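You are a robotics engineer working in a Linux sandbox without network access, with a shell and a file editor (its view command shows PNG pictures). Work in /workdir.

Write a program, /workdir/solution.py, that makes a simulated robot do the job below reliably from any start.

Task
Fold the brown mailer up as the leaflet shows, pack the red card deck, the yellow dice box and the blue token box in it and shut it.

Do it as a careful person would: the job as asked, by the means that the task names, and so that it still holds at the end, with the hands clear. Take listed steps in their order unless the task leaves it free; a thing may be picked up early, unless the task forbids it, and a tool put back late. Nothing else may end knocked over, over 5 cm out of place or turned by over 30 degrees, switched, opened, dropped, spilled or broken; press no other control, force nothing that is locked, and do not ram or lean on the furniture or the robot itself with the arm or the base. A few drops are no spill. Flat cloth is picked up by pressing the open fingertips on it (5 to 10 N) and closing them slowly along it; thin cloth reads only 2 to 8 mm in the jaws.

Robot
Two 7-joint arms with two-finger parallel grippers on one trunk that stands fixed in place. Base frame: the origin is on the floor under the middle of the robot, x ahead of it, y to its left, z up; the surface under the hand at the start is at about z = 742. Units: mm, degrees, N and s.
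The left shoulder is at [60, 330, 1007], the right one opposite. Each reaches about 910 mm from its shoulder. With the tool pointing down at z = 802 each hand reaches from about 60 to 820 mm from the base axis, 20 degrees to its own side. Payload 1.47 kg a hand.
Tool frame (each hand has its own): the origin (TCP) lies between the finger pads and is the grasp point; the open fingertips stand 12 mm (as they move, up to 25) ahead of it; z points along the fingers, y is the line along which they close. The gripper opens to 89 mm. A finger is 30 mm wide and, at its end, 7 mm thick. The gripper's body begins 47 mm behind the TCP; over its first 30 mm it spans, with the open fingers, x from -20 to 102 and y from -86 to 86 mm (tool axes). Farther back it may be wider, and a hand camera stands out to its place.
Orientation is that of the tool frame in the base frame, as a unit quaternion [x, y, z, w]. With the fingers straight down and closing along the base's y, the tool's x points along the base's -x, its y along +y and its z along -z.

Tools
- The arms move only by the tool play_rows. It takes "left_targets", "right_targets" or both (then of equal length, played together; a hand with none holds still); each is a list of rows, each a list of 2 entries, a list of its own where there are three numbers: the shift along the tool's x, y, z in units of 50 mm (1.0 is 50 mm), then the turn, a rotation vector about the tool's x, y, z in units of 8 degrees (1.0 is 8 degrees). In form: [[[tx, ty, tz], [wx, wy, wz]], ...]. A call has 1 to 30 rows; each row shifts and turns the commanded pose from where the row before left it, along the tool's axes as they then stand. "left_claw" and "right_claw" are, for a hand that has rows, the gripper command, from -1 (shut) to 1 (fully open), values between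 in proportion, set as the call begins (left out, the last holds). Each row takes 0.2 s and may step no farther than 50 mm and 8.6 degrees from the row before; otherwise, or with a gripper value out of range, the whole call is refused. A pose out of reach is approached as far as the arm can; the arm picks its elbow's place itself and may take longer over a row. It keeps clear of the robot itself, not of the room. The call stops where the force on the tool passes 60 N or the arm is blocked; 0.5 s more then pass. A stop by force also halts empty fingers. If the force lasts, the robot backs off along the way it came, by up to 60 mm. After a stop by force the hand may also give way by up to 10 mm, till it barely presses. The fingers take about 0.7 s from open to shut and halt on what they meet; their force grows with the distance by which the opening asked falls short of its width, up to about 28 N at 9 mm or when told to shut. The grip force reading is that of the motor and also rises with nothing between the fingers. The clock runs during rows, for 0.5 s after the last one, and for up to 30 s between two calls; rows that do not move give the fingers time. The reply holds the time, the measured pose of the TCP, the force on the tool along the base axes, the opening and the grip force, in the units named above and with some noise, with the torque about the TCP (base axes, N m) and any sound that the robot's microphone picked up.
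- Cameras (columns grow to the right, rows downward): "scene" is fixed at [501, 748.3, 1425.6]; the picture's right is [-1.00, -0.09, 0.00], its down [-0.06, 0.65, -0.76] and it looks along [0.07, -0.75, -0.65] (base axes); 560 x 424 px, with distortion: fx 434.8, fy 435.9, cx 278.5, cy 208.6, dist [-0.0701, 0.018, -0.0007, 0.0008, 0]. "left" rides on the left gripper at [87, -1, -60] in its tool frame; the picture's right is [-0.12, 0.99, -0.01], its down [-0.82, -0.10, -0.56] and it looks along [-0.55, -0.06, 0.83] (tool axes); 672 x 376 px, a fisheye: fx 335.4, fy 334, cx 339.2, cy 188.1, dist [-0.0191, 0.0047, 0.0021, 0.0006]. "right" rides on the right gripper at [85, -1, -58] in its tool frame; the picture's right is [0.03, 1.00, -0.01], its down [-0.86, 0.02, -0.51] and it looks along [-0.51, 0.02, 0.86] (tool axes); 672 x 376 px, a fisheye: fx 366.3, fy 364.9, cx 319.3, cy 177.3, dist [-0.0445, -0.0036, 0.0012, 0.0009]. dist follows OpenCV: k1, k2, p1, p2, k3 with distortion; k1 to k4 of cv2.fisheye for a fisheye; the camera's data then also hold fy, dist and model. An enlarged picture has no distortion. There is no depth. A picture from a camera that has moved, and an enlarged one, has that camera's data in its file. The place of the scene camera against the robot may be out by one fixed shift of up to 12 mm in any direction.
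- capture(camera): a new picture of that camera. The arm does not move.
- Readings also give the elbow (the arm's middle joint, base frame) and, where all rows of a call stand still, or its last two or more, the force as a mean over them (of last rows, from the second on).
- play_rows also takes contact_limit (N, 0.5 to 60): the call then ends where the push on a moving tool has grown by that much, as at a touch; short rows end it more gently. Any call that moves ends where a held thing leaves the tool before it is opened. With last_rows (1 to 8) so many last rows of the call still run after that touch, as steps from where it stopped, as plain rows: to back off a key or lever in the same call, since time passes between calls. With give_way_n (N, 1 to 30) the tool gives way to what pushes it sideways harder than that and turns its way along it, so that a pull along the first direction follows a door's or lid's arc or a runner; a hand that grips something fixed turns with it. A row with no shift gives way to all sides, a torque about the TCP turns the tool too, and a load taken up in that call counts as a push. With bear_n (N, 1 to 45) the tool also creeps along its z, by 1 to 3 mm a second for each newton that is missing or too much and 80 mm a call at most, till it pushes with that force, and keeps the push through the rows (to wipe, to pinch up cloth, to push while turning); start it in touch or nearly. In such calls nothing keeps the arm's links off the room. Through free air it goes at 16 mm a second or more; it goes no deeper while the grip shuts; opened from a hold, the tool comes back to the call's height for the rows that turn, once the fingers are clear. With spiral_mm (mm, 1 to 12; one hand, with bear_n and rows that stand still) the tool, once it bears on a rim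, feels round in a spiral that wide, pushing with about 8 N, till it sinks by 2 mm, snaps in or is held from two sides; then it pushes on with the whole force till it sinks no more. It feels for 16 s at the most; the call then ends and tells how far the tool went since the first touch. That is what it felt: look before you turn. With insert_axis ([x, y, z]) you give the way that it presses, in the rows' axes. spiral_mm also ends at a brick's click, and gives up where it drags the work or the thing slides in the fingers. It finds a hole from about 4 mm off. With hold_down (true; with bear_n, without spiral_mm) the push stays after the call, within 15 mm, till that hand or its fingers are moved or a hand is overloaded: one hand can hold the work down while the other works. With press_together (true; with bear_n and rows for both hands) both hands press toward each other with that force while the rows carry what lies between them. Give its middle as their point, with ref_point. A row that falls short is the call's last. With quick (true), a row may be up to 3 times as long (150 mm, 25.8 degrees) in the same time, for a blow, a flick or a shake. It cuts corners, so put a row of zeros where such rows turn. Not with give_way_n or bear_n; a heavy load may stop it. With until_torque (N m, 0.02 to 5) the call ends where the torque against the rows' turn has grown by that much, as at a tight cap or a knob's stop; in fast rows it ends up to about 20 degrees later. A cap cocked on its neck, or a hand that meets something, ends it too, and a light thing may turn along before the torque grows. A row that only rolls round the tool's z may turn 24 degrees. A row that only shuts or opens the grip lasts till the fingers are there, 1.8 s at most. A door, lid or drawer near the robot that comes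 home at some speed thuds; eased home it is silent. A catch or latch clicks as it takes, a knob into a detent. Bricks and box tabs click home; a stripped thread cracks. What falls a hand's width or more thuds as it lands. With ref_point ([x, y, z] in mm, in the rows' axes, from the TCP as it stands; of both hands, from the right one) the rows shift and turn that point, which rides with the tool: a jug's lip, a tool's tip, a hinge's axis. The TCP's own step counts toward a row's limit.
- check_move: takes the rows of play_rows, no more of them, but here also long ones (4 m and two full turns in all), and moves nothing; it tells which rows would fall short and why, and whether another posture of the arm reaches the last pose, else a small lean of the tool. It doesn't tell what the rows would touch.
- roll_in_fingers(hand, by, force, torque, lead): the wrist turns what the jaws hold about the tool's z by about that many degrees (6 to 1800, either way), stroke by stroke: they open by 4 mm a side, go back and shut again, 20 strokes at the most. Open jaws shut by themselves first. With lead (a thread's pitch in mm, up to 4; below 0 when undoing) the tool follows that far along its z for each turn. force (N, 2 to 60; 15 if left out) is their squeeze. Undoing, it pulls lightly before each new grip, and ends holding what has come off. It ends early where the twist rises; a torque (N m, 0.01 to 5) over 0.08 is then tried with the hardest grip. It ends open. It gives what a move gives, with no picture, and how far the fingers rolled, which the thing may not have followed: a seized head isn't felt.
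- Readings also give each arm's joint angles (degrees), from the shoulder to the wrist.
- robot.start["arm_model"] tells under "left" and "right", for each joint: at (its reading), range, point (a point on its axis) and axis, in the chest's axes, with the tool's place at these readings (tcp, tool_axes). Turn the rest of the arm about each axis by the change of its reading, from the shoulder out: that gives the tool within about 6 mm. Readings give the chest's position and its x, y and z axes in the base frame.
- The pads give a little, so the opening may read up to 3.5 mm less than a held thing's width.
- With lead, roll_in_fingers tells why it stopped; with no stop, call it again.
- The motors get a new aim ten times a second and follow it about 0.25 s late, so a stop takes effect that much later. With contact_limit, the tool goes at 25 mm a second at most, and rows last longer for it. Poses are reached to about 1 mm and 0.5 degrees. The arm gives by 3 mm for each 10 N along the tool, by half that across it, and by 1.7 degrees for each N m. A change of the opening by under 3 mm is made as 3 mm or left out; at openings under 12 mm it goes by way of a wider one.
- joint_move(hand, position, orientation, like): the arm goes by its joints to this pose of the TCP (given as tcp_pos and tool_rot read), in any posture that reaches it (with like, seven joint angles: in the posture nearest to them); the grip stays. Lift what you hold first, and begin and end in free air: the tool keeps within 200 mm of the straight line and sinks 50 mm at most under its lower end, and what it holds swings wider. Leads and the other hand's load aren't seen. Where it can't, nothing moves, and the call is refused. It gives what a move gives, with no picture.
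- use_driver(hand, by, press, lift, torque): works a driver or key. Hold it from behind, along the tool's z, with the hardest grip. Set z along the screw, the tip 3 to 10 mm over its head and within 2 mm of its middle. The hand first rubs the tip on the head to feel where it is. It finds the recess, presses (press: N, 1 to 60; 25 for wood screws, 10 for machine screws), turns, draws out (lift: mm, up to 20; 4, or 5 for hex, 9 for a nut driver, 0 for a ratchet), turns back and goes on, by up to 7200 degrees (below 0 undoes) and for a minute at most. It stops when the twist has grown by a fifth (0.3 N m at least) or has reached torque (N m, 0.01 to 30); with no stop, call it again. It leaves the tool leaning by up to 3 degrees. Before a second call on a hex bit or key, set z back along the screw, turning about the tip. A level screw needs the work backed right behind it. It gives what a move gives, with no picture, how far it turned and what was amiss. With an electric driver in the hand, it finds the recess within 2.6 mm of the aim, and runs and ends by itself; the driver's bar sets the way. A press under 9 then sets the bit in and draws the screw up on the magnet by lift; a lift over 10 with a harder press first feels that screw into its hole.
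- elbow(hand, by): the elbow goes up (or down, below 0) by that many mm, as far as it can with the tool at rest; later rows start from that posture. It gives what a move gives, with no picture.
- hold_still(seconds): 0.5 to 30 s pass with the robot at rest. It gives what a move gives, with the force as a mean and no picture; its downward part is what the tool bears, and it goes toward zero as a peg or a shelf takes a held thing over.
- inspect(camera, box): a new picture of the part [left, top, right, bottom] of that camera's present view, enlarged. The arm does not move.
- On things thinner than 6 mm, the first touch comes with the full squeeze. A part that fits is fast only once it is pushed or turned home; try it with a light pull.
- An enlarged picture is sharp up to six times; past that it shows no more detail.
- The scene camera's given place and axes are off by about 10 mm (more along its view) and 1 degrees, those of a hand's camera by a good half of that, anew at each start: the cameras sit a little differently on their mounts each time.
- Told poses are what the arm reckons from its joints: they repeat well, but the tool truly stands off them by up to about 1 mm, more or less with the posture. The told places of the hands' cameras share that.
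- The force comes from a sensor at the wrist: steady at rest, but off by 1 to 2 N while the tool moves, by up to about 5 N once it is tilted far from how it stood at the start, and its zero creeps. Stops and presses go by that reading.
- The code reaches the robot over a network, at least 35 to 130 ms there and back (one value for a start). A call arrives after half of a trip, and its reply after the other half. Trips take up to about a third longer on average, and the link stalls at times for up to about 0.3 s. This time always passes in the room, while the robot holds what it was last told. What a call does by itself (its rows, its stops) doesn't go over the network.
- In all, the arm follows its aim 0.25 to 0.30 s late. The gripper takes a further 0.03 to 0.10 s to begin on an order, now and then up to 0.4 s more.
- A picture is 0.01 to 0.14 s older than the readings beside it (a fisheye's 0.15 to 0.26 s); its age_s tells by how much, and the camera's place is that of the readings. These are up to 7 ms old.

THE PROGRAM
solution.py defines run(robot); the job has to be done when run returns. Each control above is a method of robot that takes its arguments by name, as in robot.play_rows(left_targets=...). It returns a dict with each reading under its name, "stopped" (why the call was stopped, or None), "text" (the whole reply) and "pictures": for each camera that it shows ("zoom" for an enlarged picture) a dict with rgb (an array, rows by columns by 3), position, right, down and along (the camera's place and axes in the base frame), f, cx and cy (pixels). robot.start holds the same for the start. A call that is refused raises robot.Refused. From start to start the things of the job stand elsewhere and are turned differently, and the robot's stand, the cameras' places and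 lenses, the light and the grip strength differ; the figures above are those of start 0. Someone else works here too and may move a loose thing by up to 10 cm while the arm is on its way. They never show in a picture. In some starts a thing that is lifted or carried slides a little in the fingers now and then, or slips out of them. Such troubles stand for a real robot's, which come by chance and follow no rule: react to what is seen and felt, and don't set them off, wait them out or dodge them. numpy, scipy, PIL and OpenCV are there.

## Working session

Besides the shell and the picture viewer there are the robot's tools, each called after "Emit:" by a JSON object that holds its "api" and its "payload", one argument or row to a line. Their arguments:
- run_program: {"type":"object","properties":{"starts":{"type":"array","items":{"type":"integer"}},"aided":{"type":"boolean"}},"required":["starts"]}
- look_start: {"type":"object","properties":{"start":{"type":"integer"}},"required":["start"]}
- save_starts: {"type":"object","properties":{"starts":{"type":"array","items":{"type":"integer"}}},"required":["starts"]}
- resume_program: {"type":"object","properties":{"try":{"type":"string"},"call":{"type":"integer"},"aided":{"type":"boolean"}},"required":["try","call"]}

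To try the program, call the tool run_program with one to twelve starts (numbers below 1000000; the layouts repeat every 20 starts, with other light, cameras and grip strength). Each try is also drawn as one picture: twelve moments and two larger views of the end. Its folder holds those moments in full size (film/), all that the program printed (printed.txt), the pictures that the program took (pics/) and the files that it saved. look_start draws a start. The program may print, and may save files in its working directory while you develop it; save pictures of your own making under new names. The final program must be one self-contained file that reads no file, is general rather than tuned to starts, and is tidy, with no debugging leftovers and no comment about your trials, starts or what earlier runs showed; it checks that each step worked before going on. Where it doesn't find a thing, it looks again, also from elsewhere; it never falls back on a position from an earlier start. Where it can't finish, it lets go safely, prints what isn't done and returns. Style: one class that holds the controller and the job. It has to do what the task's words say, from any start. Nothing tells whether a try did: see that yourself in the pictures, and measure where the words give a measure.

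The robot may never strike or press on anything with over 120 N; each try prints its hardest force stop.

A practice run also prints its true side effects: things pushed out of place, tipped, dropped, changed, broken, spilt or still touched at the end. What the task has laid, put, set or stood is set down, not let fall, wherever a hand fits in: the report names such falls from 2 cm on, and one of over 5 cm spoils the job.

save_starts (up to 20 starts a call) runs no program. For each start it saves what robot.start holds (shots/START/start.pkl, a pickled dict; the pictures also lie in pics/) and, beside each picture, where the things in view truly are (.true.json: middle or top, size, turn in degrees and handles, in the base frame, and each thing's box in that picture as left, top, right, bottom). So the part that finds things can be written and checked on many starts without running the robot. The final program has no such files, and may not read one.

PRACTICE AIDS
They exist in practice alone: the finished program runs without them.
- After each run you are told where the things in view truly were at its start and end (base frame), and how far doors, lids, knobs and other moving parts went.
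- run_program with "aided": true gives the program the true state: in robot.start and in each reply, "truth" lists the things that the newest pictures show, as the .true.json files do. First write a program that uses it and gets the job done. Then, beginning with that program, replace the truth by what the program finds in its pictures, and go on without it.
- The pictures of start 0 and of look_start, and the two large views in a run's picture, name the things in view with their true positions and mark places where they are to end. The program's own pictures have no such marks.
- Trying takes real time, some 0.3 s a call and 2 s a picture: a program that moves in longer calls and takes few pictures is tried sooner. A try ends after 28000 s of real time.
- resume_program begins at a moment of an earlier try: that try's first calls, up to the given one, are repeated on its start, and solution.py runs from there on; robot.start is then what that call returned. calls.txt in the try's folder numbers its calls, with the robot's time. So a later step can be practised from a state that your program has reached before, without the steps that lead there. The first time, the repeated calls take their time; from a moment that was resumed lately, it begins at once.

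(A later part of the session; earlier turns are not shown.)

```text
truly, parts that move: brown mailer left front ear turns from 90 (shut) to 0 (open) degrees: -0 at the start, -78.9 to 154.8 on the way, 89.6 at the end; brown mailer front wall turns from 90 (shut) to 0 (open) degrees: 0 at the start, 0 to 162.1 on the way, 89.3 at the end; brown mailer left outer wall turns from 90 (shut) to 0 (open) degrees: -0 at the start, -0.1 to 90.3 on the way, 89.7 at the end; brown mailer left wall top turns from 90 (shut) to 0 (open) degrees: 0 at the start, 0 to 97.8 on the way, 85.5 at the end; brown mailer right lid wing turns from 90 (shut) to 0 (open) degrees: 0 at the start, -4.9 to 161.4 on the way, 94.1 at the end; brown mailer left inner wall turns from 90 (shut) to 0 (open) degrees: 0 at the start, 0 to 109.9 on the way, 93.9 at the end; brown mailer right back ear turns from 90 (shut) to 0 (open) degrees: 0 at the start, -78.2 to 149.1 on the way, 89.6 at the end; brown mailer right front ear turns from 90 (shut) to 0 (open) degrees: -0 at the start, -78.9 to 156.2 on the way, 89.6 at the end
cpu 33

start 49: the program ran to its end; ended at 753 s after 499 calls; force stops 0; side effects: none; picture: runs/087_start49/film.png
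truly, at the start (base frame, mm): brown mailer middle [496.0, -46.0, 733.0], turned -61.0 degrees; red card deck middle [672.0, 263.0, 739.0], turned 72.0 degrees; brown mailer inside top [500.0, -44.0, 734.0], turned -61.0 degrees; yellow dice box middle [515.0, -329.0, 739.0], turned -148.0 degrees; blue token box middle [707.0, -283.0, 739.0], turned 68.0 degrees; brown mailer left back ear middle [519.0, 102.0, 733.0], turned to 0.0 degrees (shut 90.0, open 0.0); brown mailer left lid wing middle [602.0, 143.0, 733.0], turned to 0.0 degrees (shut 90.0, open 0.0); brown mailer back wall middle [578.0, 0.0, 733.0], turned to -0.0 degrees (shut 90.0, open 0.0); brown mailer right front ear middle [474.0, -195.0, 733.0], turned to -0.0 degrees (shut 90.0, open 0.0); brown mailer lid middle [658.0, 44.0, 733.0], turned to -0.0 degrees (shut 90.0, open 0.0); brown mailer left outer wall middle [431.0, 71.0, 733.0], turned to -0.0 degrees (shut 90.0, open 0.0); brown mailer left wall top middle [411.0, 107.0, 733.0], turned to 0.0 degrees (shut 90.0, open 0.0); brown mailer right wall top middle [582.0, -199.0, 733.0], turned to 0.0 degrees (shut 90.0, open 0.0); brown mailer right inner wall middle [601.0, -234.0, 733.0], turned to 0.0 degrees (shut 90.0, open 0.0); brown mailer right outer wall middle [562.0, -163.0, 733.0], turned to -0.0 degrees (shut 90.0, open 0.0); brown mailer tuck flap middle [735.0, 87.0, 733.0], turned to -0.0 degrees (shut 90.0, open 0.0)
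truly, at the end (base frame, mm): brown mailer right wall top middle [484.0, -145.0, 808.0], turned to 87.2 degrees (shut 90.0, open 0.0); brown mailer left wall top middle [479.0, 43.0, 808.0], turned to 86.2 degrees (shut 90.0, open 0.0); brown mailer right lid wing middle [484.0, -134.0, 779.0], turned to 94.8 degrees (shut 90.0, open 0.0); brown mailer left lid wing middle [480.0, 32.0, 780.0], turned to 95.7 degrees (shut 90.0, open 0.0); brown mailer right outer wall middle [484.0, -148.0, 770.0], turned to 89.6 degrees (shut 90.0, open 0.0); brown mailer right inner wall middle [484.0, -141.0, 771.0], turned to 92.2 degrees (shut 90.0, open 0.0); brown mailer left outer wall middle [479.0, 46.0, 770.0], turned to 89.6 degrees (shut 90.0, open 0.0); brown mailer left inner wall middle [479.0, 39.0, 771.0], turned to 93.3 degrees (shut 90.0, open 0.0); brown mailer lid middle [482.0, -51.0, 807.0], turned to 89.0 degrees (shut 90.0, open 0.0); brown mailer tuck flap middle [428.0, -52.0, 773.0], turned to 90.7 degrees (shut 90.0, open 0.0); brown mailer front wall middle [425.0, -52.0, 770.0], turned to 89.3 degrees (shut 90.0, open 0.0); brown mailer back wall middle [537.0, -50.0, 770.0], turned to 91.0 degrees (shut 90.0, open 0.0)
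truly, parts that move: brown mailer left back ear turns from 90 (shut) to 0 (open) degrees: 0 at the start, -75.6 to 148.7 on the way, 89.5 at the end; brown mailer left lid wing turns from 90 (shut) to 0 (open) degrees: 0 at the start, -5.1 to 164 on the way, 95.7 at the end; brown mailer back wall turns from 90 (shut) to 0 (open) degrees: -0 at the start, -0 to 162 on the way, 91 at the end; brown mailer right front ear turns from 90 (shut) to 0 (open) degrees: -0 at the start, -78.9 to 154.4 on the way, 89.5 at the end; brown mailer lid turns from 90 (shut) to 0 (open) degrees: -0 at the start, -27.2 to 89 on the way, 89 at the end; brown mailer left outer wall turns from 90 (shut) to 0 (open) degrees: -0 at the start, -0 to 90.3 on the way, 89.6 at the end; brown mailer left wall top turns from 90 (shut) to 0 (open) degrees: 0 at the start, 0 to 98 on the way, 86.2 at the end; brown mailer right wall top turns from 90 (shut) to 0 (open) degrees: 0 at the start, -0.1 to 98.2 on the way, 87.2 at the end
cpu 32

start 50: the program ran to its end; ended at 705 s after 486 calls; force stops 0; side effects: none; picture: runs/087_start50/film.png
truly, at the start (base frame, mm): brown mailer middle [478.0, -56.0, 750.0], turned -97.0 degrees; red card deck middle [624.0, 282.0, 756.0], turned 87.0 degrees; brown mailer inside top [482.0, -56.0, 752.0], turned -97.0 degrees; yellow dice box middle [506.0, -480.0, 756.0], turned -95.0 degrees; blue token box middle [626.0, -348.0, 757.0], turned -141.0 degrees; brown mailer right inner wall middle [454.0, -266.0, 750.0], turned to 0.0 degrees (shut 90.0, open 0.0); brown mailer right wall top middle [458.0, -230.0, 750.0], turned to 0.0 degrees (shut 90.0, open 0.0); brown mailer right back ear middle [550.0, -190.0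, 750.0], turned to 0.0 degrees (shut 90.0, open 0.0); brown mailer right outer wall middle [463.0, -193.0, 750.0], turned to -0.0 degrees (shut 90.0, open 0.0); brown mailer right lid wing middle [637.0, -193.0, 750.0], turned to 0.0 degrees (shut 90.0, open 0.0); brown mailer right front ear middle [378.0, -170.0, 750.0], turned to -0.0 degrees (shut 90.0, open 0.0); brown mailer left front ear middle [407.0, 79.0, 750.0], turned to -0.0 degrees (shut 90.0, open 0.0); brown mailer front wall middle [391.0, -46.0, 750.0], turned to -0.0 degrees (shut 90.0, open 0.0); brown mailer left outer wall middle [494.0, 82.0, 750.0], turned to -0.0 degrees (shut 90.0, open 0.0); brown mailer left wall top middle [499.0, 119.0, 750.0], turned to 0.0 degrees (shut 90.0, open 0.0); brown mailer back wall middle [566.0, -66.0, 750.0], turned to -0.0 degrees (shut 90.0, open 0.0)
truly, at the end (base frame, mm): brown mailer right wall top middle [490.0, -158.0, 818.0], turned to 86.8 degrees (shut 90.0, open 0.0); brown mailer left wall top middle [486.0, 44.0, 818.0], turned to 85.1 degrees (shut 90.0, open 0.0); brown mailer right lid wing middle [490.0, -148.0, 793.0], turned to 94.6 degrees (shut 90.0, open 0.0); brown mailer left lid wing middle [486.0, 34.0, 793.0], turned to 93.7 degrees (shut 90.0, open 0.0); brown mailer right outer wall middle [490.0, -162.0, 784.0], turned to 89.6 degrees (shut 90.0, open 0.0); brown mailer left outer wall middle [486.0, 48.0, 784.0], turned to 89.6 degrees (shut 90.0, open 0.0); brown mailer right inner wall middle [490.0, -155.0, 785.0], turned to 92.6 degrees (shut 90.0, open 0.0); brown mailer left inner wall middle [486.0, 40.0, 785.0], turned to 94.2 degrees (shut 90.0, open 0.0); brown mailer lid middle [488.0, -57.0, 818.0], turned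 to 88.7 degrees (shut 90.0, open 0.0); brown mailer tuck flap middle [436.0, -58.0, 788.0], turned to 90.9 degrees (shut 90.0, open 0.0); brown mailer front wall middle [433.0, -58.0, 784.0], turned to 89.2 degrees (shut 90.0, open 0.0); brown mailer back wall middle [541.0, -56.0, 784.0], turned to 91.1 degrees (shut 90.0, open 0.0)
truly, parts that move: brown mailer right inner wall turns from 90 (shut) to 0 (open) degrees: 0 at the start, 0 to 108.9 on the way, 92.6 at the end; brown mailer right wall top turns from 90 (shut) to 0 (open) degrees: 0 at the start, -0.1 to 98.8 on the way, 86.8 at the end; brown mailer right back ear turns from 90 (shut) to 0 (open) degrees: 0 at the start, -36.4 to 145.4 on the way, 89.5 at the end; brown mailer right outer wall turns from 90 (shut) to 0 (open) degrees: -0 at the start, -0 to 90.4 on the way, 89.6 at the end; brown mailer right lid wing turns from 90 (shut) to 0 (open) degrees: 0 at the start, -4.9 to 161.4 on the way, 94.6 at the end; brown mailer right front ear turns from 90 (shut) to 0 (open) degrees: -0 at the start, -78.9 to 155 on the way, 89.5 at the end; brown mailer left front ear turns from 90 (shut) to 0 (open) degrees: -0 at the start, -78.9 to 154.6 on the way, 89.5 at the end; brown mailer front wall turns from 90 (shut) to 0 (open) degrees: -0 at the start, -0 to 161.8 on the way, 89.2 at the end
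cpu 31

start 51: the program ran to its end; ended at 801 s after 520 calls; force stops 1, the hardest at 60 N; side effects: none; picture: runs/087_start51/film.png
truly, at the start (base frame, mm): brown mailer middle [588.0, -18.0, 738.0], turned -118.0 degrees; red card deck middle [704.0, 298.0, 744.0], turned 112.0 degrees; brown mailer inside top [591.0, -20.0, 739.0], turned -118.0 degrees; yellow dice box middle [849.0, -301.0, 744.0], turned 179.0 degrees; blue token box middle [671.0, -403.0, 745.0], turned 51.0 degrees; brown mailer left front ear middle [565.0, 125.0, 738.0], turned to -0.0 degrees (shut 90.0, open 0.0); brown mailer front wall middle [509.0, 24.0, 738.0], turned to 0.0 degrees (shut 90.0, open 0.0); brown mailer right inner wall middle [490.0, -201.0, 738.0], turned to 0.0 degrees (shut 90.0, open 0.0); brown mailer right wall top middle [508.0, -167.0, 738.0], turned to 0.0 degrees (shut 90.0, open 0.0); brown mailer left outer wall middle [649.0, 97.0, 738.0], turned to -0.0 degrees (shut 90.0, open 0.0); brown mailer left wall top middle [668.0, 131.0, 738.0], turned to 0.0 degrees (shut 90.0, open 0.0); brown mailer right front ear middle [456.0, -78.0, 738.0], turned to -0.0 degrees (shut 90.0, open 0.0); brown mailer right outer wall middle [527.0, -133.0, 738.0], turned to -0.0 degrees (shut 90.0, open 0.0); brown mailer left inner wall middle [686.0, 165.0, 738.0], turned to 0.0 degrees (shut 90.0, open 0.0); brown mailer right back ear middle [612.0, -161.0, 738.0], turned to 0.0 degrees (shut 90.0, open 0.0); brown mailer left back ear middle [720.0, 42.0, 738.0], turned to 0.0 degrees (shut 90.0, open 0.0)
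truly, at the end (base frame, mm): brown mailer right wall top middle [530.0, -114.0, 809.0], turned to 88.6 degrees (shut 90.0, open 0.0); brown mailer left wall top middle [525.0, 68.0, 809.0], turned to 86.7 degrees (shut 90.0, open 0.0); brown mailer right lid wing middle [531.0, -104.0, 782.0], turned to 94.5 degrees (shut 90.0, open 0.0); brown mailer right outer wall middle [530.0, -117.0, 774.0], turned to 89.6 degrees (shut 90.0, open 0.0); brown mailer left lid wing middle [526.0, 58.0, 782.0], turned to 94.6 degrees (shut 90.0, open 0.0); brown mailer right inner wall middle [530.0, -110.0, 774.0], turned to 90.8 degrees (shut 90.0, open 0.0); brown mailer left outer wall middle [525.0, 72.0, 774.0], turned to 89.6 degrees (shut 90.0, open 0.0); brown mailer left inner wall middle [525.0, 65.0, 774.0], turned to 92.8 degrees (shut 90.0, open 0.0); brown mailer lid middle [528.0, -23.0, 809.0], turned to 89.4 degrees (shut 90.0, open 0.0); brown mailer tuck flap middle [476.0, -24.0, 776.0], turned to 90.2 degrees (shut 90.0, open 0.0); brown mailer front wall middle [473.0, -24.0, 773.0], turned to 89.3 degrees (shut 90.0, open 0.0); brown mailer back wall middle [581.0, -21.0, 774.0], turned to 91.1 degrees (shut 90.0, open 0.0); paperback middle [565.0, -568.0, 825.0], turned -95.0 degrees
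truly, parts that move: brown mailer left front ear turns from 90 (shut) to 0 (open) degrees: -0 at the start, -70.1 to 154.9 on the way, 89.5 at the end; brown mailer front wall turns from 90 (shut) to 0 (open) degrees: 0 at the start, 0 to 159.2 on the way, 89.3 at the end; brown mailer right inner wall turns from 90 (shut) to 0 (open) degrees: 0 at the start, 0 to 109.6 on the way, 90.8 at the end; brown mailer right wall top turns from 90 (shut) to 0 (open) degrees: 0 at the start, -0.1 to 98.3 on the way, 88.6 at the end; brown mailer left outer wall turns from 90 (shut) to 0 (open) degrees: -0 at the start, -0.5 to 90.4 on the way, 89.6 at the end; brown mailer left wall top turns from 90 (shut) to 0 (open) degrees: 0 at the start, 0 to 98.3 on the way, 86.7 at the end; brown mailer right front ear turns from 90 (shut) to 0 (open) degrees: -0 at the start, -70.1 to 153.9 on the way, 89.5 at the end; brown mailer right outer wall turns from 90 (shut) to 0 (open) degrees: -0 at the start, -0 to 90.4 on the way, 89.6 at the end
cpu 34

start 52: the program ran to its end; ended at 764 s after 521 calls; force stops 0; side effects: none; picture: runs/087_start52/film.png
truly, at the start (base frame, mm): brown mailer middle [555.0, -46.0, 748.0], turned -107.0 degrees; red card deck middle [728.0, -399.0, 754.0], turned -27.0 degrees; brown mailer inside top [558.0, -47.0, 749.0], turned -107.0 degrees; yellow dice box middle [525.0, 363.0, 754.0], turned -9.0 degrees; blue token box middle [638.0, -293.0, 754.0], turned -155.0 degrees; brown mailer left front ear middle [505.0, 96.0, 748.0], turned to -0.0 degrees (shut 90.0, open 0.0); brown mailer front wall middle [469.0, -20.0, 748.0], turned to 0.0 degrees (shut 90.0, open 0.0); brown mailer left outer wall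 middle [594.0, 83.0, 748.0], turned to -0.0 degrees (shut 90.0, open 0.0); brown mailer left wall top middle [604.0, 119.0, 748.0], turned to 0.0 degrees (shut 90.0, open 0.0); brown mailer right front ear middle [435.0, -137.0, 748.0], turned to -0.0 degrees (shut 90.0, open 0.0); energy drink can middle [664.0, -595.0, 807.0], turned -138.0 degrees; brown mailer left inner wall middle [615.0, 154.0, 748.0], turned to 0.0 degrees (shut 90.0, open 0.0); brown mailer right outer wall middle [516.0, -175.0, 748.0], turned to -0.0 degrees (shut 90.0, open 0.0); brown mailer left back ear middle [674.0, 45.0, 748.0], turned to 0.0 degrees (shut 90.0, open 0.0)
truly, at the end (base frame, mm): brown mailer middle [491.0, 25.0, 748.0], turned -90.0 degrees; red card deck middle [728.0, -399.0, 754.0], turned -27.0 degrees; brown mailer inside top [495.0, 25.0, 749.0], turned -90.0 degrees; yellow dice box middle [525.0, 363.0, 754.0], turned -9.0 degrees; blue token box middle [638.0, -293.0, 754.0], turned -155.0 degrees; brown mailer tuck flap middle [608.0, 25.0, 944.0], turned to 0.9 degrees (shut 90.0, open 0.0); brown mailer left lid wing middle [582.0, 139.0, 864.0], turned to 0.1 degrees (shut 90.0, open 0.0); brown mailer lid middle [583.0, 25.0, 864.0], turned to -0.1 degrees (shut 90.0, open 0.0); brown mailer right inner wall middle [491.0, -163.0, 813.0], turned to 1.3 degrees (shut 90.0, open 0.0); brown mailer left front ear middle [460.0, 122.0, 781.0], turned to 89.9 degrees (shut 90.0, open 0.0); brown mailer right lid wing middle [583.0, -89.0, 864.0], turned to 0.2 degrees (shut 90.0, open 0.0); brown mailer left back ear middle [532.0, 124.0, 786.0], turned to 83.9 degrees (shut 90.0, open 0.0); brown mailer front wall middle [435.0, 25.0, 782.0], turned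 to 89.4 degrees (shut 90.0, open 0.0); brown mailer right wall top middle [491.0, -134.0, 790.0], turned to 1.4 degrees (shut 90.0, open 0.0); brown mailer back wall middle [556.0, 25.0, 780.0], turned to 72.4 degrees (shut 90.0, open 0.0); brown mailer left outer wall middle [490.0, 160.0, 748.0], turned to 0.4 degrees (shut 90.0, open 0.0)
truly, parts that move: brown mailer left front ear turns from 90 (shut) to 0 (open) degrees: -0 at the start, -78.9 to 154.8 on the way, 89.9 at the end; brown mailer front wall turns from 90 (shut) to 0 (open) degrees: 0 at the start, 0 to 161.8 on the way, 89.4 at the end; brown mailer left outer wall turns from 90 (shut) to 0 (open) degrees: -0 at the start, -0 to 0.5 on the way, 0.4 at the end; brown mailer left wall top turns from 90 (shut) to 0 (open) degrees: 0 at the start, 0 to 0.1 on the way, 0 at the end; brown mailer right front ear turns from 90 (shut) to 0 (open) degrees: -0 at the start, -78.9 to 129.8 on the way, 84.1 at the end; brown mailer left inner wall turns from 90 (shut) to 0 (open) degrees: 0 at the start, 0 to 0 on the way, 0 at the end; brown mailer right outer wall turns from 90 (shut) to 0 (open) degrees: -0 at the start, -0 to 82.6 on the way, 36.1 at the end; brown mailer left back ear turns from 90 (shut) to 0 (open) degrees: 0 at the start, -45.1 to 145.7 on the way, 83.9 at the end
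TROUBLE 5 rolling the right side wall the right side wall does not lock
cpu 37

start 55: the program ran to its end; ended at 797 s after 537 calls; force stops 1, the hardest at 60 N; side effects: none; picture: runs/087_start55/film.png
truly, at the start (base frame, mm): brown mailer middle [533.0, -137.0, 743.0], turned -48.0 degrees; red card deck middle [657.0, -430.0, 750.0], turned 123.0 degrees; brown mailer inside top [536.0, -135.0, 745.0], turned -48.0 degrees; yellow dice box middle [475.0, -411.0, 750.0], turned 25.0 degrees; blue token box middle [766.0, 222.0, 750.0], turned -180.0 degrees; brown mailer left inner wall middle [403.0, 8.0, 743.0], turned to 0.0 degrees (shut 90.0, open 0.0); brown mailer left back ear middle [524.0, 8.0, 743.0], turned to 0.0 degrees (shut 90.0, open 0.0); brown mailer left wall top middle [427.0, -18.0, 743.0], turned to 0.0 degrees (shut 90.0, open 0.0); brown mailer left outer wall middle [451.0, -45.0, 743.0], turned to -0.0 degrees (shut 90.0, open 0.0); brown mailer right front ear middle [542.0, -282.0, 743.0], turned to -0.0 degrees (shut 90.0, open 0.0); brown mailer left lid wing middle [599.0, 60.0, 743.0], turned to 0.0 degrees (shut 90.0, open 0.0); brown mailer front wall middle [465.0, -198.0, 743.0], turned to 0.0 degrees (shut 90.0, open 0.0); brown mailer left front ear middle [390.0, -112.0, 743.0], turned to -0.0 degrees (shut 90.0, open 0.0); brown mailer back wall middle [601.0, -76.0, 743.0], turned to -0.0 degrees (shut 90.0, open 0.0); brown mailer right outer wall middle [615.0, -230.0, 743.0], turned to -0.0 degrees (shut 90.0, open 0.0); brown mailer right wall top middle [639.0, -257.0, 743.0], turned to 0.0 degrees (shut 90.0, open 0.0)
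truly, at the end (base frame, mm): brown mailer right wall top middle [484.0, -164.0, 809.0], turned to 80.2 degrees (shut 90.0, open 0.0); brown mailer left wall top middle [478.0, 12.0, 809.0], turned to 85.8 degrees (shut 90.0, open 0.0); brown mailer right front ear middle [450.0, -165.0, 775.0], turned to 89.5 degrees (shut 90.0, open 0.0); brown mailer right lid wing middle [484.0, -154.0, 784.0], turned to 95.6 degrees (shut 90.0, open 0.0); brown mailer right outer wall middle [484.0, -167.0, 776.0], turned to 89.7 degrees (shut 90.0, open 0.0); brown mailer right inner wall middle [483.0, -160.0, 777.0], turned to 99.1 degrees (shut 90.0, open 0.0); brown mailer left lid wing middle [480.0, 1.0, 784.0], turned to 96.0 degrees (shut 90.0, open 0.0); brown mailer left outer wall middle [478.0, 15.0, 776.0], turned to 89.6 degrees (shut 90.0, open 0.0); brown mailer left inner wall middle [478.0, 8.0, 777.0], turned to 93.5 degrees (shut 90.0, open 0.0); brown mailer lid middle [481.0, -76.0, 808.0], turned to 89.0 degrees (shut 90.0, open 0.0); brown mailer tuck flap middle [425.0, -78.0, 779.0], turned to 90.6 degrees (shut 90.0, open 0.0); brown mailer front wall middle [422.0, -78.0, 775.0], turned to 89.2 degrees (shut 90.0, open 0.0); brown mailer back wall middle [539.0, -74.0, 776.0], turned to 91.1 degrees (shut 90.0, open 0.0)
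truly, parts that move: brown mailer left inner wall turns from 90 (shut) to 0 (open) degrees: 0 at the start, 0 to 109.5 on the way, 93.5 at the end; brown mailer left back ear turns from 90 (shut) to 0 (open) degrees: 0 at the start, -32.1 to 147.3 on the way, 89.5 at the end; brown mailer left wall top turns from 90 (shut) to 0 (open) degrees: 0 at the start, 0 to 98.4 on the way, 85.8 at the end; brown mailer left outer wall turns from 90 (shut) to 0 (open) degrees: -0 at the start, -0.1 to 90.4 on the way, 89.6 at the end; brown mailer right front ear turns from 90 (shut) to 0 (open) degrees: -0 at the start, -9.7 to 155.4 on the way, 89.5 at the end; brown mailer left lid wing turns from 90 (shut) to 0 (open) degrees: 0 at the start, -4.4 to 164.2 on the way, 96 at the end; brown mailer front wall turns from 90 (shut) to 0 (open) degrees: 0 at the start, 0 to 140.1 on the way, 89.2 at the end; brown mailer left front ear turns from 90 (shut) to 0 (open) degrees: -0 at the start, -9.7 to 154.5 on the way, 89.5 at the end
cpu 38

start 57: the program ran to its end; ended at 840 s after 569 calls; force stops 0; side effects: none; picture: runs/087_start57/film.png
truly, at the start (base frame, mm): brown mailer middle [566.0, 239.0, 732.0], turned -90.0 degrees; red card deck middle [739.0, 498.0, 739.0], turned 95.0 degrees; brown mailer inside top [570.0, 239.0, 734.0], turned -90.0 degrees; yellow dice box middle [832.0, 37.0, 739.0], turned -87.0 degrees; blue token box middle [657.0, -134.0, 739.0], turned 168.0 degrees; brown mailer right inner wall middle [567.0, 17.0, 732.0], turned to 0.0 degrees (shut 90.0, open 0.0); brown mailer right wall top middle [566.0, 57.0, 732.0], turned to 0.0 degrees (shut 90.0, open 0.0); brown mailer right front ear middle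 [475.0, 113.0, 732.0], turned to -0.0 degrees (shut 90.0, open 0.0); brown mailer right outer wall middle [566.0, 97.0, 732.0], turned to -0.0 degrees (shut 90.0, open 0.0); brown mailer front wall middle [474.0, 238.0, 732.0], turned to -0.0 degrees (shut 90.0, open 0.0); brown mailer left front ear middle [475.0, 364.0, 732.0], turned to -0.0 degrees (shut 90.0, open 0.0); brown mailer right back ear middle [657.0, 113.0, 732.0], turned to 0.0 degrees (shut 90.0, open 0.0); noodle cup middle [603.0, -327.0, 782.0], turned 160.0 degrees; brown mailer left outer wall middle [566.0, 380.0, 732.0], turned to -0.0 degrees (shut 90.0, open 0.0); brown mailer left wall top middle [566.0, 421.0, 732.0], turned to 0.0 degrees (shut 90.0, open 0.0); brown mailer right lid wing middle [749.0, 118.0, 732.0], turned to 0.0 degrees (shut 90.0, open 0.0)
truly, at the end (base frame, mm): brown mailer right wall top middle [570.0, -97.0, 807.0], turned to 80.8 degrees (shut 90.0, open 0.0); brown mailer left wall top middle [567.0, 106.0, 806.0], turned to 87.4 degrees (shut 90.0, open 0.0); brown mailer right lid wing middle [571.0, -87.0, 779.0], turned to 94.0 degrees (shut 90.0, open 0.0); brown mailer left lid wing middle [568.0, 96.0, 779.0], turned to 93.1 degrees (shut 90.0, open 0.0); brown mailer right outer wall middle [570.0, -100.0, 769.0], turned to 89.7 degrees (shut 90.0, open 0.0); brown mailer right inner wall middle [570.0, -93.0, 771.0], turned to 98.5 degrees (shut 90.0, open 0.0); noodle cup middle [603.0, -327.0, 782.0], turned 160.0 degrees; brown mailer left outer wall middle [567.0, 109.0, 769.0], turned to 89.6 degrees (shut 90.0, open 0.0); brown mailer left inner wall middle [567.0, 102.0, 770.0], turned to 92.1 degrees (shut 90.0, open 0.0); brown mailer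 lid middle [569.0, 4.0, 806.0], turned to 89.0 degrees (shut 90.0, open 0.0); brown mailer tuck flap middle [516.0, 4.0, 773.0], turned to 90.7 degrees (shut 90.0, open 0.0); brown mailer front wall middle [513.0, 4.0, 769.0], turned to 89.3 degrees (shut 90.0, open 0.0); brown mailer back wall middle [624.0, 5.0, 769.0], turned to 91.0 degrees (shut 90.0, open 0.0)
truly, parts that move: brown mailer right inner wall turns from 90 (shut) to 0 (open) degrees: 0 at the start, 0 to 110.3 on the way, 98.5 at the end; brown mailer right wall top turns from 90 (shut) to 0 (open) degrees: 0 at the start, -0.2 to 89.6 on the way, 80.8 at the end; brown mailer right front ear turns from 90 (shut) to 0 (open) degrees: -0 at the start, -78.9 to 155 on the way, 89.5 at the end; brown mailer right outer wall turns from 90 (shut) to 0 (open) degrees: -0 at the start, -0 to 90.3 on the way, 89.7 at the end; brown mailer front wall turns from 90 (shut) to 0 (open) degrees: -0 at the start, -0 to 161.9 on the way, 89.3 at the end; brown mailer left front ear turns from 90 (shut) to 0 (open) degrees: -0 at the start, -78.9 to 155.6 on the way, 89.5 at the end; brown mailer right back ear turns from 90 (shut) to 0 (open) degrees: 0 at the start, -23 to 144.9 on the way, 89.5 at the end; brown mailer left outer wall turns from 90 (shut) to 0 (open) degrees: -0 at the start, -0 to 90.3 on the way, 89.6 at the end
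cpu 50
```

```bash
cd /workdir && cp solution.py sol_087.py; grep -h shares runs/087_*/log.txt | sed 's/  */ /g; s/.*shares//; s/M=.*//' | tr '\n' ' '; echo; ./lg 087_start52 2 6 | cut -c1-210 | sed 's/L[FB]E=[0-9-]* //g' | head -42
```

```text
 [ 99.2 98.7 100. 100. ]   [98.9 98.4 98.1 98.8]   [ 96.8 98.3 100. 98.9]   [ 99.1 98.2 100. 0. ]   [ 98.9 98. 100. 99. ]   [ 98.1 97.7 100. 97. ]   [98.1 99.2 97.1 99.7]   [ 98.4 98.5 100. 98.8]   [ 98.2 98.5 100. 99. ]   [ 97.7 98.7 100. 100. ]   [ 97.9 97.7 97.9 100. ]   [ 98.7 98.4 100. 98.3]  
== 2 raising the back wall after call 75
[79 121s] LOOK 0.99 [478.6 -45.9 1.3] err[0.6 -0.9 0.3] FW=94 RFE=-44
[80] items 0.00 red err[-2.1 -1.1 -0.7 -7.2 -5.7] yel err[0.4 -2. -0.3 -2.5 -0.9] blu err[1. -1. -0.1 -1.4 -1.2]
[85 126s] LOOK 1.00 [478.4 -45.8 1.2] err[0.4 -0.8 0.2] FW=94 RFE=-44
[88 132s] pinched r:[-55.8 -45.6 46. ] f[0.4 0.1 0.3] o3 RFE=-43 M=[-0.4 -0.2 1.4] -0 t0
[93 134s] LOOK 0.99 [494.4 -47.4 9.9] err[0.4 -0.4 -0.1] RFE=-44
[95 139s] tilted r:[-54.7 -55.2 87.4] f[0.2 0.1 0.1] o3 FW=86 RFE=-43 RIW=2 ROW=4 RWT=2 M=[-0.2 1.5 52.4] 0 t16
[105 150s] LOOK 0.99 [484.4 -54.1 9.4] err[0.4 -1.1 0.4] FW=94 BW=7 L=6 RFE=-43
[105 150s] pinned r:[13.1 -22. 6.7] f[-5.9 -3.3 22.9] o0 BW=8 FW=94 L=6 RFE=-43 M=[-0.2 1.2 1.4] -0 t0
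[106 156s] 66 l:[153.2 58.7 185.4] f[-0.3 -0.1 0.1] o0 BW=61 FW=94 L=10 RFE=-43 TF=2 M=[1.8 0.8 1.4] -1 t0
[113 162s] LOOK 0.99 [485.5 -54.7 8.3] err[0.5 -0.7 0.3] FW=95 BW=32 L=3 RFE=-45
[114 168s] 128 l:[-68.8 57.5 172.5] f[-1. 0.2 0.4] o0 FW=94 L=8 RFE=-43 TF=2 M=[-0.3 0.8 1.4] -0 t0
[116 172s] 150 l:[16.1 14.3 39. ] f[3.9 0.4 9.1] o0 r:[18.5 -211.4 10.2] f[-4. 0.7 21.6] o0 BW=138 FW=94 RBE=-2 M=[-7.6 -0.2 1.4] 2 t0
[118 179s] far l:[8.3 14.2 28.1] f[4.5 6.7 31.6] o0 r:[18.5 -211.4 10.2] f[-3.3 0.5 20.9] o0 BW=154 FW=81 L=-8 RBE=-45 M=[-7.6 -0.2 1.4] 2 t0
[127 192s] LOOK 0.97 [472.6 -58.7 11.5] err[0.6 0.3 -0.5] FW=82 RFE=-43 RBE=-22
== 3 folding the left ears after call 127
[132 196s] LOOK 0.98 [472.6 -58.9 11.5] err[0.6 0.1 -0.5] FW=82 RWT=3(-0) RFE=-43 RBE=-21
[135 202s] pinched r:[-55.1 -45.3 46.4] f[0.3 0.4 0.2] o3 BW=87 RBE=-22 RFE=-43 M=[-0.6 0. 1.4] -1 t0
[140 204s] LOOK 0.97 [490.1 -81.5 0. ] err[1.1 -0.5 0. ] BW=87 ROW=-3(0) RWT=3(-0) RFE=-42 RBE=-22
[144 220s] far l:[39.3 70.4 27.1] f[-2.3 1.1 -0.3] o0 BW=74 RFE=-43 M=[-0.1 -0.5 1.4] -0 t0
[150 238s] far l:[-31.5 71.6 27.1] f[-0.8 0.5 -0.2] o0 BW=75 RFE=-43 M=[-1.1 0.5 1.4] -0 t0
[157 246s] LOOK 0.96 [490.4 -81.8 0.1] err[0.4 -0.8 0.1] BW=76 LBE=88(84) ROW=-4(0) RWT=3(-0) RFE=-41 RBE=-21
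== 4 folding the right ears after call 157
[165 256s] LOOK 0.96 [489.7 -82.1 0. ] err[-0.3 -1.1 0. ] BW=76 RWT=3 RFE=-43 RBE=-22
[168 262s] pinched l:[-55.4 45.3 45.6] f[-0.6 -0.4 0.1] o3 BW=75 RFE=-43 M=[-0.7 1.1 1.4] -0 t0
[173 265s] LOOK 0.97 [490.4 23.9 -0. ] err[0.4 -1.1 -0. ] BW=76 RWT=3 RFE=-43 RBE=-22
[177 282s] far r:[39.3 -70.2 27.7] f[0.8 -0.8 0. ] o0 BW=79 RBE=115 RFE=-43 M=[-0.4 22.1 1.4] 1 t0
[183 300s] far r:[-32. -70.1 27.7] f[2.1 -0.2 -0.1] o0 BW=79 RBE=66 RFE=130 M=[-1.4 20.1 1.4] 0 t0
[190 308s] LOOK 0.98 [490.2 43.5 0. ] err[0.2 -1.5 0. ] BW=79 RWT=3 RFE=88(75) RBE=94(66)
== 5 rolling the right side wall after call 190
[198 316s] LOOK 0.98 [490. 43.6 0.1] err[-0. -1.4 0.1] FW=87(90) BW=80 RWT=3 RFE=88(75) RBE=94
[201 322s] pinched l:[-55. 45.7 46.2] f[-0.6 -0.5 0.1] o3 BW=79 RBE=66 RFE=75 M=[0. 0.4 1.4] -0 t0
[206 324s] LOOK 0.97 [490.7 22.8 0.2] err[0.7 -1.2 0.2] BW=79 RWT=3 RFE=88(75) RBE=93(66)
[210 332s] down r:[-5.4 -234.8 10.2] f[0.2 0.3 -0.4] o0 l:[-55.6 45.9 46.4] f[-0.4 -0.1 0.4] o3 BW=77 RBE=66 RFE=75 RIW=5 ROW=9 RWT=5 M=[-0.7 1.2 1.4] 1 t0
[211 336s] 85 r:[-7.4 -116.9 124.4] f[0.2 -0.5 0.1] o0 BW=72 RBE=86 RIW=7 ROW=82 RWT=8 M=[0.3 1.2 1.4] -0 t0
[217 347s] squared r:[57.7 -117.1 130.8] f[2.6 0.9 0.1] o3 RBE=65 RLW=-5 M=[-1.7 0.2 1.4] -0 t0
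[219 350s] left r:[27.2 -191.4 221.1] f[1.1 0.8 -0.3] o24 BW=86 RFE=76 M=[0.3 1.2 1.4] -0 t0
[223 351s] LOOK 0.98 [491.2 23.3 0.4] err[0.2 -0.7 0.4] BW=87 ROW=17 RFE=88(76) RBE=93
[227 358s] squared r:[58.4 -117.7 129.9] f[2.1 1. -0.2] o3 RBE=65 RLW=-5 M=[-2.3 -0.2 1.4] -0 t0
[229 360s] left r:[27.8 -191.8 220.6] f[1.1 0.9 0.1] o24 BW=87 RFE=75 M=[-0.2 0.7 1.4] -0 t0
[233 368s] down r:[-5.2 -235.7 11.3] f[0.8 0.5 0.2] o0 l:[-55.2 45.5 46.6] f[-0.5 -0.6 0.7] o3 BW=78 RBE=65 RFE=74 ROW=15 M=[-0.2 0.7 1.4] -0 t0
[234 371s] 85 r:[-5.2 -119.7 124.4] f[0.3 -0.7 0.3] o0 BW=72 RBE=87 RIW=5 ROW=82 RWT=6 M=[-0.2 0.7 1.4] -0 t0
```

```bash
cd /workdir && ./lg 087_start52 5 6 | grep -o "^\[[0-9]* [0-9]*s\] [A-Za-z0-9]*\|ROW=[0-9()-]*\| BW=[0-9()-]*\|RBE=[0-9()-]*" | tr '\n' ' ' | sed 's/\[[0-9]* \([0-9]*\)s\]/|\1/g' | cut -c1-1500; echo; for d in runs/087_* runs/066_*; do ./lg ${d#runs/} 5 7 | grep -A1 " left [lr]:" | grep LOOK | grep -o "[LR]OW=[1-6][0-9()-]*" | head -4| tr '\n' ' ' | sed "s/^/${d#runs/} /"; done; echo; python3 sm.py 087 150 | grep -v start52 | head -50
```

```text
|316 LOOK  BW=80 RBE=94 |322 pinched  BW=79 RBE=66 |324 LOOK  BW=79 RBE=93(66) |332 down  BW=77 RBE=66 ROW=9 |336 85  BW=72 RBE=86 ROW=82 |347 squared RBE=65 |350 left  BW=86 |351 LOOK  BW=87 ROW=17 RBE=93 |358 squared RBE=65 |360 left  BW=87 |368 down  BW=78 RBE=65 ROW=15 |371 85  BW=72 RBE=87 ROW=82 |377 LOOK  BW=73 ROW=37 RBE=93 |385 squared  BW=88 RBE=64 |388 left  BW=86 |389 LOOK  BW=85 ROW=19 RBE=93 |397 down  BW=78 RBE=65 ROW=15 |400 85  BW=72 RBE=87 ROW=83 |411 squared RBE=69 |414 left  BW=86 |415 LOOK  BW=85 ROW=22 RBE=93 |415 RETRY  BW=86 |434 LOOK  BW=86 ROW=20 RBE=93(68) |437 LOOK  BW=86 ROW=20 RBE=93 |444 pinched  BW=84 RBE=66 |446 LOOK  BW=85 ROW=16 RBE=93(66) |454 down  BW=78 RBE=66 ROW=13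 |458 85  BW=72 RBE=86 ROW=82 |469 squared RBE=70 |472 left  BW=86 |473 LOOK  BW=87 ROW=18 RBE=93 |480 squared RBE=65 |482 left  BW=86 |490 down  BW=78 RBE=66 ROW=15 |493 85  BW=72 RBE=87 ROW=82 |499 LOOK  BW=73 ROW=36 RBE=93 |507 squared  BW=88 RBE=64 |510 left  BW=86 |511 LOOK  BW=86 ROW=18 RBE=93 |518 squared  BW=88 RBE=64 |520 left  BW=86 |528 down  BW=78 RBE=65 ROW=14 |531 85  BW=72 RBE=87 ROW=82 |537 LOOK  BW=73 ROW=36 RBE=93 |537 RETRY  BW=72 |555 LOOK  BW=73 ROW=35 RBE=92(66) |558 LOOK  BW=73 ROW=36 |564 pinched  BW=73 RBE=66 |566 LOOK  BW=73 ROW=34 RBE=92(66) |574 squared  BW=88 RBE=64 |577 left  BW=85 |578 LOOK  BW=85 ROW=18 |585 squared  BW=88 RBE=64 |588 left  BW=86 |595 down  BW=78 RBE=64 ROW=13 |598 85  BW=72 RBE=87 ROW=82 |604 LOOK  BW=73 ROW=37 |612 squared  BW

087_start33 ROW=38 087_start41 ROW=37 087_start42 ROW=38 087_start43 LOW=28 087_start44 ROW=38 087_start48 ROW=35 087_start49 ROW=30 087_start50 ROW=38 087_start51 ROW=39 087_start52 ROW=17 ROW=19 ROW=22 ROW=18 087_start55 LOW=40 087_start57 ROW=36 066_start29 ROW=37 066_start32 ROW=37 066_start33 ROW=38 066_start34 ROW=36 066_start36 LOW=35 066_start40 ROW=39 066_start44 ROW=39 066_start45 ROW=40 066_start46 LOW=36 066_start47 ROW=39 
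##### runs/087_start33
last [525 804s] LOOK 1.00 [480.2 -4. 1.5] err[ 0.2 -0. 0.5] LWT=90(87) LLW=90(94) RWT=90(87) RIW=90(93) RLW=90(95) | slides 2 drags 1
##### runs/087_start41
1  # 66 ['stopped (right hand): the force on the tool passed its limit at 60 N (the readings are from after th']
12 [446 677s] b115 l:[ 45.1 69.7 126. ] f[1.7 1.9 0.9] o54 LIW=96 LLW=118 LWT=83 RIW=92 RWT=88 M=[0.5 0. 1.3] -0 t0
12 [461 702s] b115 l:[ 45.8 69.4 126.6] f[1.7 1.8 0.5] o54 LIW=96 LLW=119 LWT=83 RIW=92 RWT=88 M=[0.4 0.1 1.3] -0 t0
12  raise RuntimeError(f'the {name} does not stay folded')
12 RuntimeError: the left lid wing does not stay folded
12 [473 719s] RETRY l:[-89.4 209.3 320. ] f[0.2 0.1 0.4] o0 r:[-54. -8.7 51.8] f[-0.3 0.4 0.8] o3 LWT=83 RIW=92 RLW=95 RWT=88 M=[ 0.3 -0. 1.3] -0 t0
last [539 821s] LOOK 1.00 [501.5 -76.4 1.1] err[-1.5 0.6 0.1] LWT=90(86) LIW=90(94) LLW=90(94) RLW=90(95) | slides 0 drags 1
##### runs/087_start42
last [487 717s] LOOK 0.99 [505.7 2.6 2. ] err[-1.3 -0.4 0. ] L=85(89) LWT=90(86) LIW=90(93) LLW=90(94) RWT=90(84) RIW=90(95) | slides 0 drags 1
##### runs/087_start43
2 [146 208s] LOOK 0.87 [ 481. -161.1 8. ] err[-4. 0.9 -0. ] FW=96 BW=9 L=3 LFE=-44 RFE=-43
5 [267 433s] b154 l:[-4.5 80.1 19.3] f[0.1 0.4 0.8] o36 LIW=100 LWT=80 RBE=88 M=[-0.5 0.2 2.5] 0 t0
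6 [333 526s] b154 r:[ -4.3 -79.6 20.6] f[0.2 0.2 0.1] o36 LIW=99 LWT=80 RIW=71 ROW=88 RWT=82 M=[ 1.5 -0.9 1.5] 0 t0
last [555 845s] LOOK 1.00 [537.6 -73.9 1.9] err[-1.4 0.1 -0.1] LWT=90(81) LIW=90(98) LLW=90(94) RLW=90(96) | slides 3 drags 1
##### runs/087_start44
last [502 758s] LOOK 1.00 [482.5 3.5 2.5] err[ 1.5 0.5 -0.5] TF=85(90) LLW=90(95) RLW=90(95) | slides 1 drags 1
##### runs/087_start48
5 [234 388s] o0 15 r:[ -7.2 -105.9 32.5] f[-1.9 13.6 0.7] o18 LOW=3 RIW=96 RWT=75 M=[ -2. -13.2 6.8] -1 t3
5 [239 394s] b154 r:[ -4.9 -85. 21.2] f[0.5 0.8 0.9] o40 RIW=76 ROW=88 RWT=77 M=[-1. -2.2 2.8] 0 t0
6 [309 497s] b154 l:[-5.4 84.5 20.9] f[-0.8 -0.6 0.4] o40 LIW=79 LOW=88 LWT=75 M=[-1. -0.5 2.8] -0 t1
last [531 800s] LOOK 1.00 [489.7 -39.7 0.9] err[-0.3 0.3 -0.1] LWT=90(86) LIW=90(94) LLW=90(96) RLW=90(94) | slides 1 drags 1
##### runs/087_start49
last [499 753s] LOOK 1.00 [481.8 -51.6 1.6] err[-0.2 -0.6 0.6] LWT=90(86) LIW=90(93) LLW=90(96) RWT=90(87) RLW=90(95) | slides 1 drags 1
##### runs/087_start50
last [486 705s] LOOK 1.00 [486.9 -56.5 1.1] err[-1.1 0.5 0.1] L=92(89) TF=85(91) LWT=90(85) LIW=90(94) LLW=90(94) RWT=90(87) RIW=90(93) RLW=90(95) | slides 0 drags 1
##### runs/087_start51
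1  # 81 ['stopped (right hand): the force on the tool passed its limit at 60 N (the readings are from after th']
last [520 800s] LOOK 0.99 [527.2 -22.7 1.4] err[-0.8 0.3 -0.6] LWT=90(87) LIW=90(93) LLW=90(95) RLW=90(94) | slides 2 drags 1
4 [177 282s] far r:[ 39.3 -70.2 27.7] f[ 0.8 -0.8 0. ] o0 BW=79 LBE=84 RBE=115 RFE=-43 M=[-0.4 22.1 1.4] 1 t0
4 [183 300s] far r:[-32. -70.1 27.7] f[ 2.1 -0.2 -0.1] o0 BW=79 LBE=84 RBE=66 RFE=130 M=[-1.4 20.1 1.4] 0 t0
5 [227 358s] squared r:[ 58.4 -117.7 129.9] f[ 2.1 1. -0.2] o3 LBE=84 RBE=65 RLW=-5 M=[-2.3 -0.2 1.4] -0 t0
5 [244 385s] squared r:[ 58.3 -116.7 131.1] f[2.4 1.2 0.1] o3 BW=88 LBE=84 RBE=64 RLW=-5 M=[-1.7 0.2 1.4] -0 t1
5 [261 411s] squared r:[ 58.4 -119.8 130.5] f[3. 0.6 0.9] o3 LBE=84 RBE=69 RLW=-5 M=[-1.1 -0.3 1.4] -1 t0
5  raise RuntimeError(f'the {NAME[hand]} side wall does not lock')
5 RuntimeError: the right side wall does not lock
5 [267 415s] RETRY l:[-54.4 44.8 46.3] f[-1. -0.5 0.6] o3 r:[ 28.1 -194.7 220.4] f[ 0.8 1. -0.1] o24 BW=86 LBE=84 RFE=76 M=[ 1.2 -0.1 1.4] -0 t0
5 [287 444s] pinched l:[-54.2 46.1 47.4] f[-1. -0.5 1.4] o3 BW=84 LBE=84 RBE=66 RFE=76 M=[1.5 1.5 1.4] -0 t0
5 [303 469s] squared r:[ 58. -117.3 131.1] f[2.8 0.2 0.3] o3 LBE=84 RBE=70 RLW=-5 M=[-1.5 0.6 1.4] 0 t0
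5 [313 480s] squared r:[ 57.5 -118.3 130.5] f[2.2 1. 0. ] o3 LBE=84 RBE=65 RLW=-5 M=[-2.4 0. 1.4] -0 t0
5 [330 507s] squared r:[ 58.8 -117.5 130.7] f[2.3 1.3 0.1] o3 BW=88 LBE=84 RBE=64 RLW=-5 M=[-1.3 0.6 1.4] -1 t0
5 [340 518s] squared r:[ 58.5 -117.2 130.9] f[2.2 1.1 0.2] o3 BW=88 LBE=84 RBE=64 RLW=-5 M=[-2.1 -0.2 1.4] -1 t0
5  raise RuntimeError(f'the {NAME[hand]} side wall does not lock')
5 RuntimeError: the right side wall does not lock
5 [353 537s] RETRY l:[-55.4 45.9 47.3] f[-1.2 -0.5 0.6] o3 r:[ -4.9 -233.6 156. ] f[0.5 0.8 0.3] o0 BW=72 LBE=84 RFE=84 M=[-0.6 1. 1.4] 0 t0
5 [373 564s] pinched l:[-55.7 45. 46.8] f[-1.5 -0.4 0.9] o3 BW=73 LBE=84 RBE=66 RFE=84 M=[-0.7 0.9 1.4] 0 t0
5 [382 574s] squared r:[ 58.3 -116.7 130.5] f[1.9 1.2 0.3] o3 BW=88 LBE=84 RBE=64 RLW=-5 M=[-2.1 -0. 1.4] -1 t0
5 [392 585s] squared r:[ 58.2 -117. 130.4] f[ 2. 1. -0.1] o3 BW=88 LBE=84 RBE=64 RLW=-5 M=[-2.2 0.6 1.4] -1 t0
```

```bash
cd /workdir && ./lg 087_start41 12 13 | cut -c1-170 | sed 's/[LR][IW][WT]=[0-9()-]* //g' | grep "LOOK\|b162" | head; python3 sm.py 087 150 | sed -n '/start55/,$p' | head -14;  ./lg 087_start33 1 2 | grep "slid\|behind" | cut -c1-100 | head; ./lg 087_start41 1 2 | grep -B2 -A2 "60 N" | cut -c1-170; ./lg 087_start55 1 2 | grep -B2 -A3 "60 N" | cut -c1-170; grep -h " entry " runs/087_*/log.txt | sed 's/  */ /g' | grep -o "f\[[^]]*\] o5.\| L=[0-9]*\|TF=[0-9]*" | tr '\n' ' '
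```

```text
[420 631s] LOOK 0.96 [502.9 -16.9 0. ] err[-0.1 1.1 0. ] RLW=96
[428 640s] LOOK 0.96 [508.9 -156.4 0.4] err[-0.1 -0.4 0.4] RLW=96
[435 659s] b162 l:[50.1 50.5 126.1] f[1.2 2.1 0.4] o16 LLW=161 M=[0.1 -0.6 1.3] -0 t0
[443 667s] LOOK 0.97 [508.5 -157. 0.1] err[-0.5 -0. 0.1] LLW=78 RLW=96
[450 685s] b162 l:[50.5 50.2 125.8] f[2.1 3.8 -0.7] o14 LLW=164 M=[0.5 0. 1.3] -1 t0
[458 693s] LOOK 0.97 [508.6 -157.1 0. ] err[-0.4 -0.1 0. ] LLW=78 RLW=96
[465 711s] b162 l:[50.6 49.8 126.7] f[1.5 2.3 1. ] o16 LLW=161 M=[0.4 0.1 1.3] -0 t0
[473 719s] LOOK 0.97 [508.7 -157. 0.1] err[-0.3 0. 0.1] RLW=96
[481 731s] LOOK 0.98 [508.7 -156.3 0. ] err[-0.3 0.7 0. ] LLW=95 RLW=95
##### runs/087_start55
1  # 108 ['stopped in row 3 (right hand): the force on the tool passed its limit at 60 N (the readings are from']
2 [141 208s] pinched r:[-56.2 -35.3 49.5] f[ 1.6 -0.9 13.6] o3 FW=87 LFE=-3 RFE=-3 M=[5.4 7.6 1.4] 0 t0
last [537 797s] LOOK 1.00 [480.2 -75.8 1.7] err[-0.8 0.2 -0.3] LWT=90(86) LIW=90(94) LLW=90(96) RWT=90(80) RIW=90(99) RLW=90(96) | slides 3 drags 1
##### runs/087_start57
1 [108 152s] far r:[ 9.2 -27.5 23.6] f[-13.2 -6.2 25.2] o0 l:[43.2 46.2 2.4] f[ 3.8 2.6 27.7] o0 FW=162 LFE=-79 RFE=-79 M=[12.3 -0.9 1.4] 4 t0
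2 [155 214s] 128 l:[-71.6 61.2 179.2] f[ 0.9 -0. 0.4] o0 FW=94 LFE=-43 L=8 RFE=-43 TF=2 M=[-13.1 -0.6 1.4] 3 t0
2 [157 218s] 150 l:[ 9.6 14.7 40.7] f[ 3. -1.1 5.7] o0 r:[ 22.5 -228.8 10.4] f[-2.6 0.3 21.8] o0 BW=136 FW=94 LFE=-43 L=2 M=[-15.2 -1.2 1.4] 3 t0
2 [159 225s] far l:[ 6.2 14.4 30. ] f[ 7.1 0.9 30.4] o0 r:[ 22.5 -228.8 10.3] f[-2.1 0.6 21.3] o0 BW=147 FW=84 LBE=-23 LFE=-43 RBE=-23 M=[-15.2 -1.2 1.4
last [569 840s] LOOK 1.00 [568.5 4.8 0.8] err[-0.5 0.8 -0.2] LWT=90(87) LLW=90(93) RWT=90(81) RIW=90(98) RLW=90(94) | slides 6 drags 1
[38 55s] slide red card deck to [535. -355. 733.4] M=[-0.6 0.1 1.6] -0 t0
[45 67s] slid r:[2.2 -364.3 16.4] f[-0.6 3.5 10. ] o0 M=[-0.6 0.1 1.6] -0 t0
[52 72s] slide red card deck to [535. -355. 733.4] M=[-0.7 0.1 1.6] -0 t0
[57 84s] behind r:[22. -252.7 6.3] f[0.1 -0. 0.1] o0 M=[-0.7 0.1 1.6] -0 t0
[58 88s] slid r:[10.1 -316.6 6. ] f[0.1 -0.1 0.2] o0 M=[-0.7 0.1 1.6] -0 t0
[63 93s] 80 l:[-74.6 29.9 56.3] f[-2.3 0.1 -3.1] o0 r:[40.8 -43.6 2.5] f[-1.8 -0.6 28.5] o0 FW=76 M=[5.6 1.6 1.3] -2 t0
[64 96s] 150 l:[-9.7 29.2 40.2] f[-5.3 2.2 6. ] o0 r:[40.8 -43.5 2.5] f[-1. -0.5 27.7] o0 FW=140 LFE=-10 RFE=-10 M=[5.6 1.6 1.3] -2 t0
 # 66 ['stopped (right hand): the force on the tool passed its limit at 60 N (the readings are from after th']
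[67 103s] far l:[4.8 27.3 26.5] f[-1.5 2.5 5.6] o0 r:[43.1 -45.4 3.3] f[-0.3 -1. 3.1] o0 FW=158 LFE=-67 RFE=-67 M=[10.5 0.3 1.3] -3 t0
[75 116s] LOOK 0.99 [517.2 -83.9 -0.6] err[0.2 1.1 0.4] FW=93 LFE=-38 RFE=-37
[106 155s] 80 l:[-78.4 29.2 47. ] f[-2.4 -1.1 -1.3] o0 r:[26.4 -44.6 2.3] f[-0.9 -0.7 26.7] o0 FW=76 M=[5.3 1.4 1.4] -1 t0
[107 158s] 150 l:[-22.2 29.1 34.5] f[-6.4 2.3 7.8] o0 r:[26.5 -44.6 2.3] f[-0.5 -0.5 26.3] o0 FW=140 LFE=-10 RFE=-10 M=[5.3 1.4 1.4] -1 t0
 # 108 ['stopped in row 3 (right hand): the force on the tool passed its limit at 60 N (the readings are from']
[109 164s] far l:[-20.5 28.6 35.9] f[-0.9 1.4 5.5] o0 r:[27.5 -44.8 3.1] f[-1. -1.3 3.9] o0 FW=138 LFE=-8 RFE=-8 M=[8.4 1. 1.4] -2 t0
[117 177s] LOOK 0.83 [428.5 -134.1 -12.2] err[-0.5 -0.1 -0.2] FW=141(79) LFE=-0(-3) RFE=-27(-3)
== 2 raising the back wall after call 117
f[-4.3 1.4 3.1] o56  L=55 TF=116 f[-3.7 2.3 3.6] o57  L=49 TF=114 f[-2.8 4. 4.2] o56  L=56 TF=116 f[-4.3 1.3 4.3] o57  L=53 TF=116 f[-5.9 1.3 2.4] o56  L=57 TF=117 f[-4.7 -1.4 3.2] o56  L=54 TF=115 f[-6.1 0.4 5.1] o57  L=51 TF=113 f[-1.7 -0.7 4.1] o56  L=50 TF=117 f[-4.7 -0.6 1.4] o57  L=49 TF=118 f[-3. -0.1 3.1] o56  L=54 TF=116 f[-2.8 0.7 2.4] o56  L=47 TF=118 
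```

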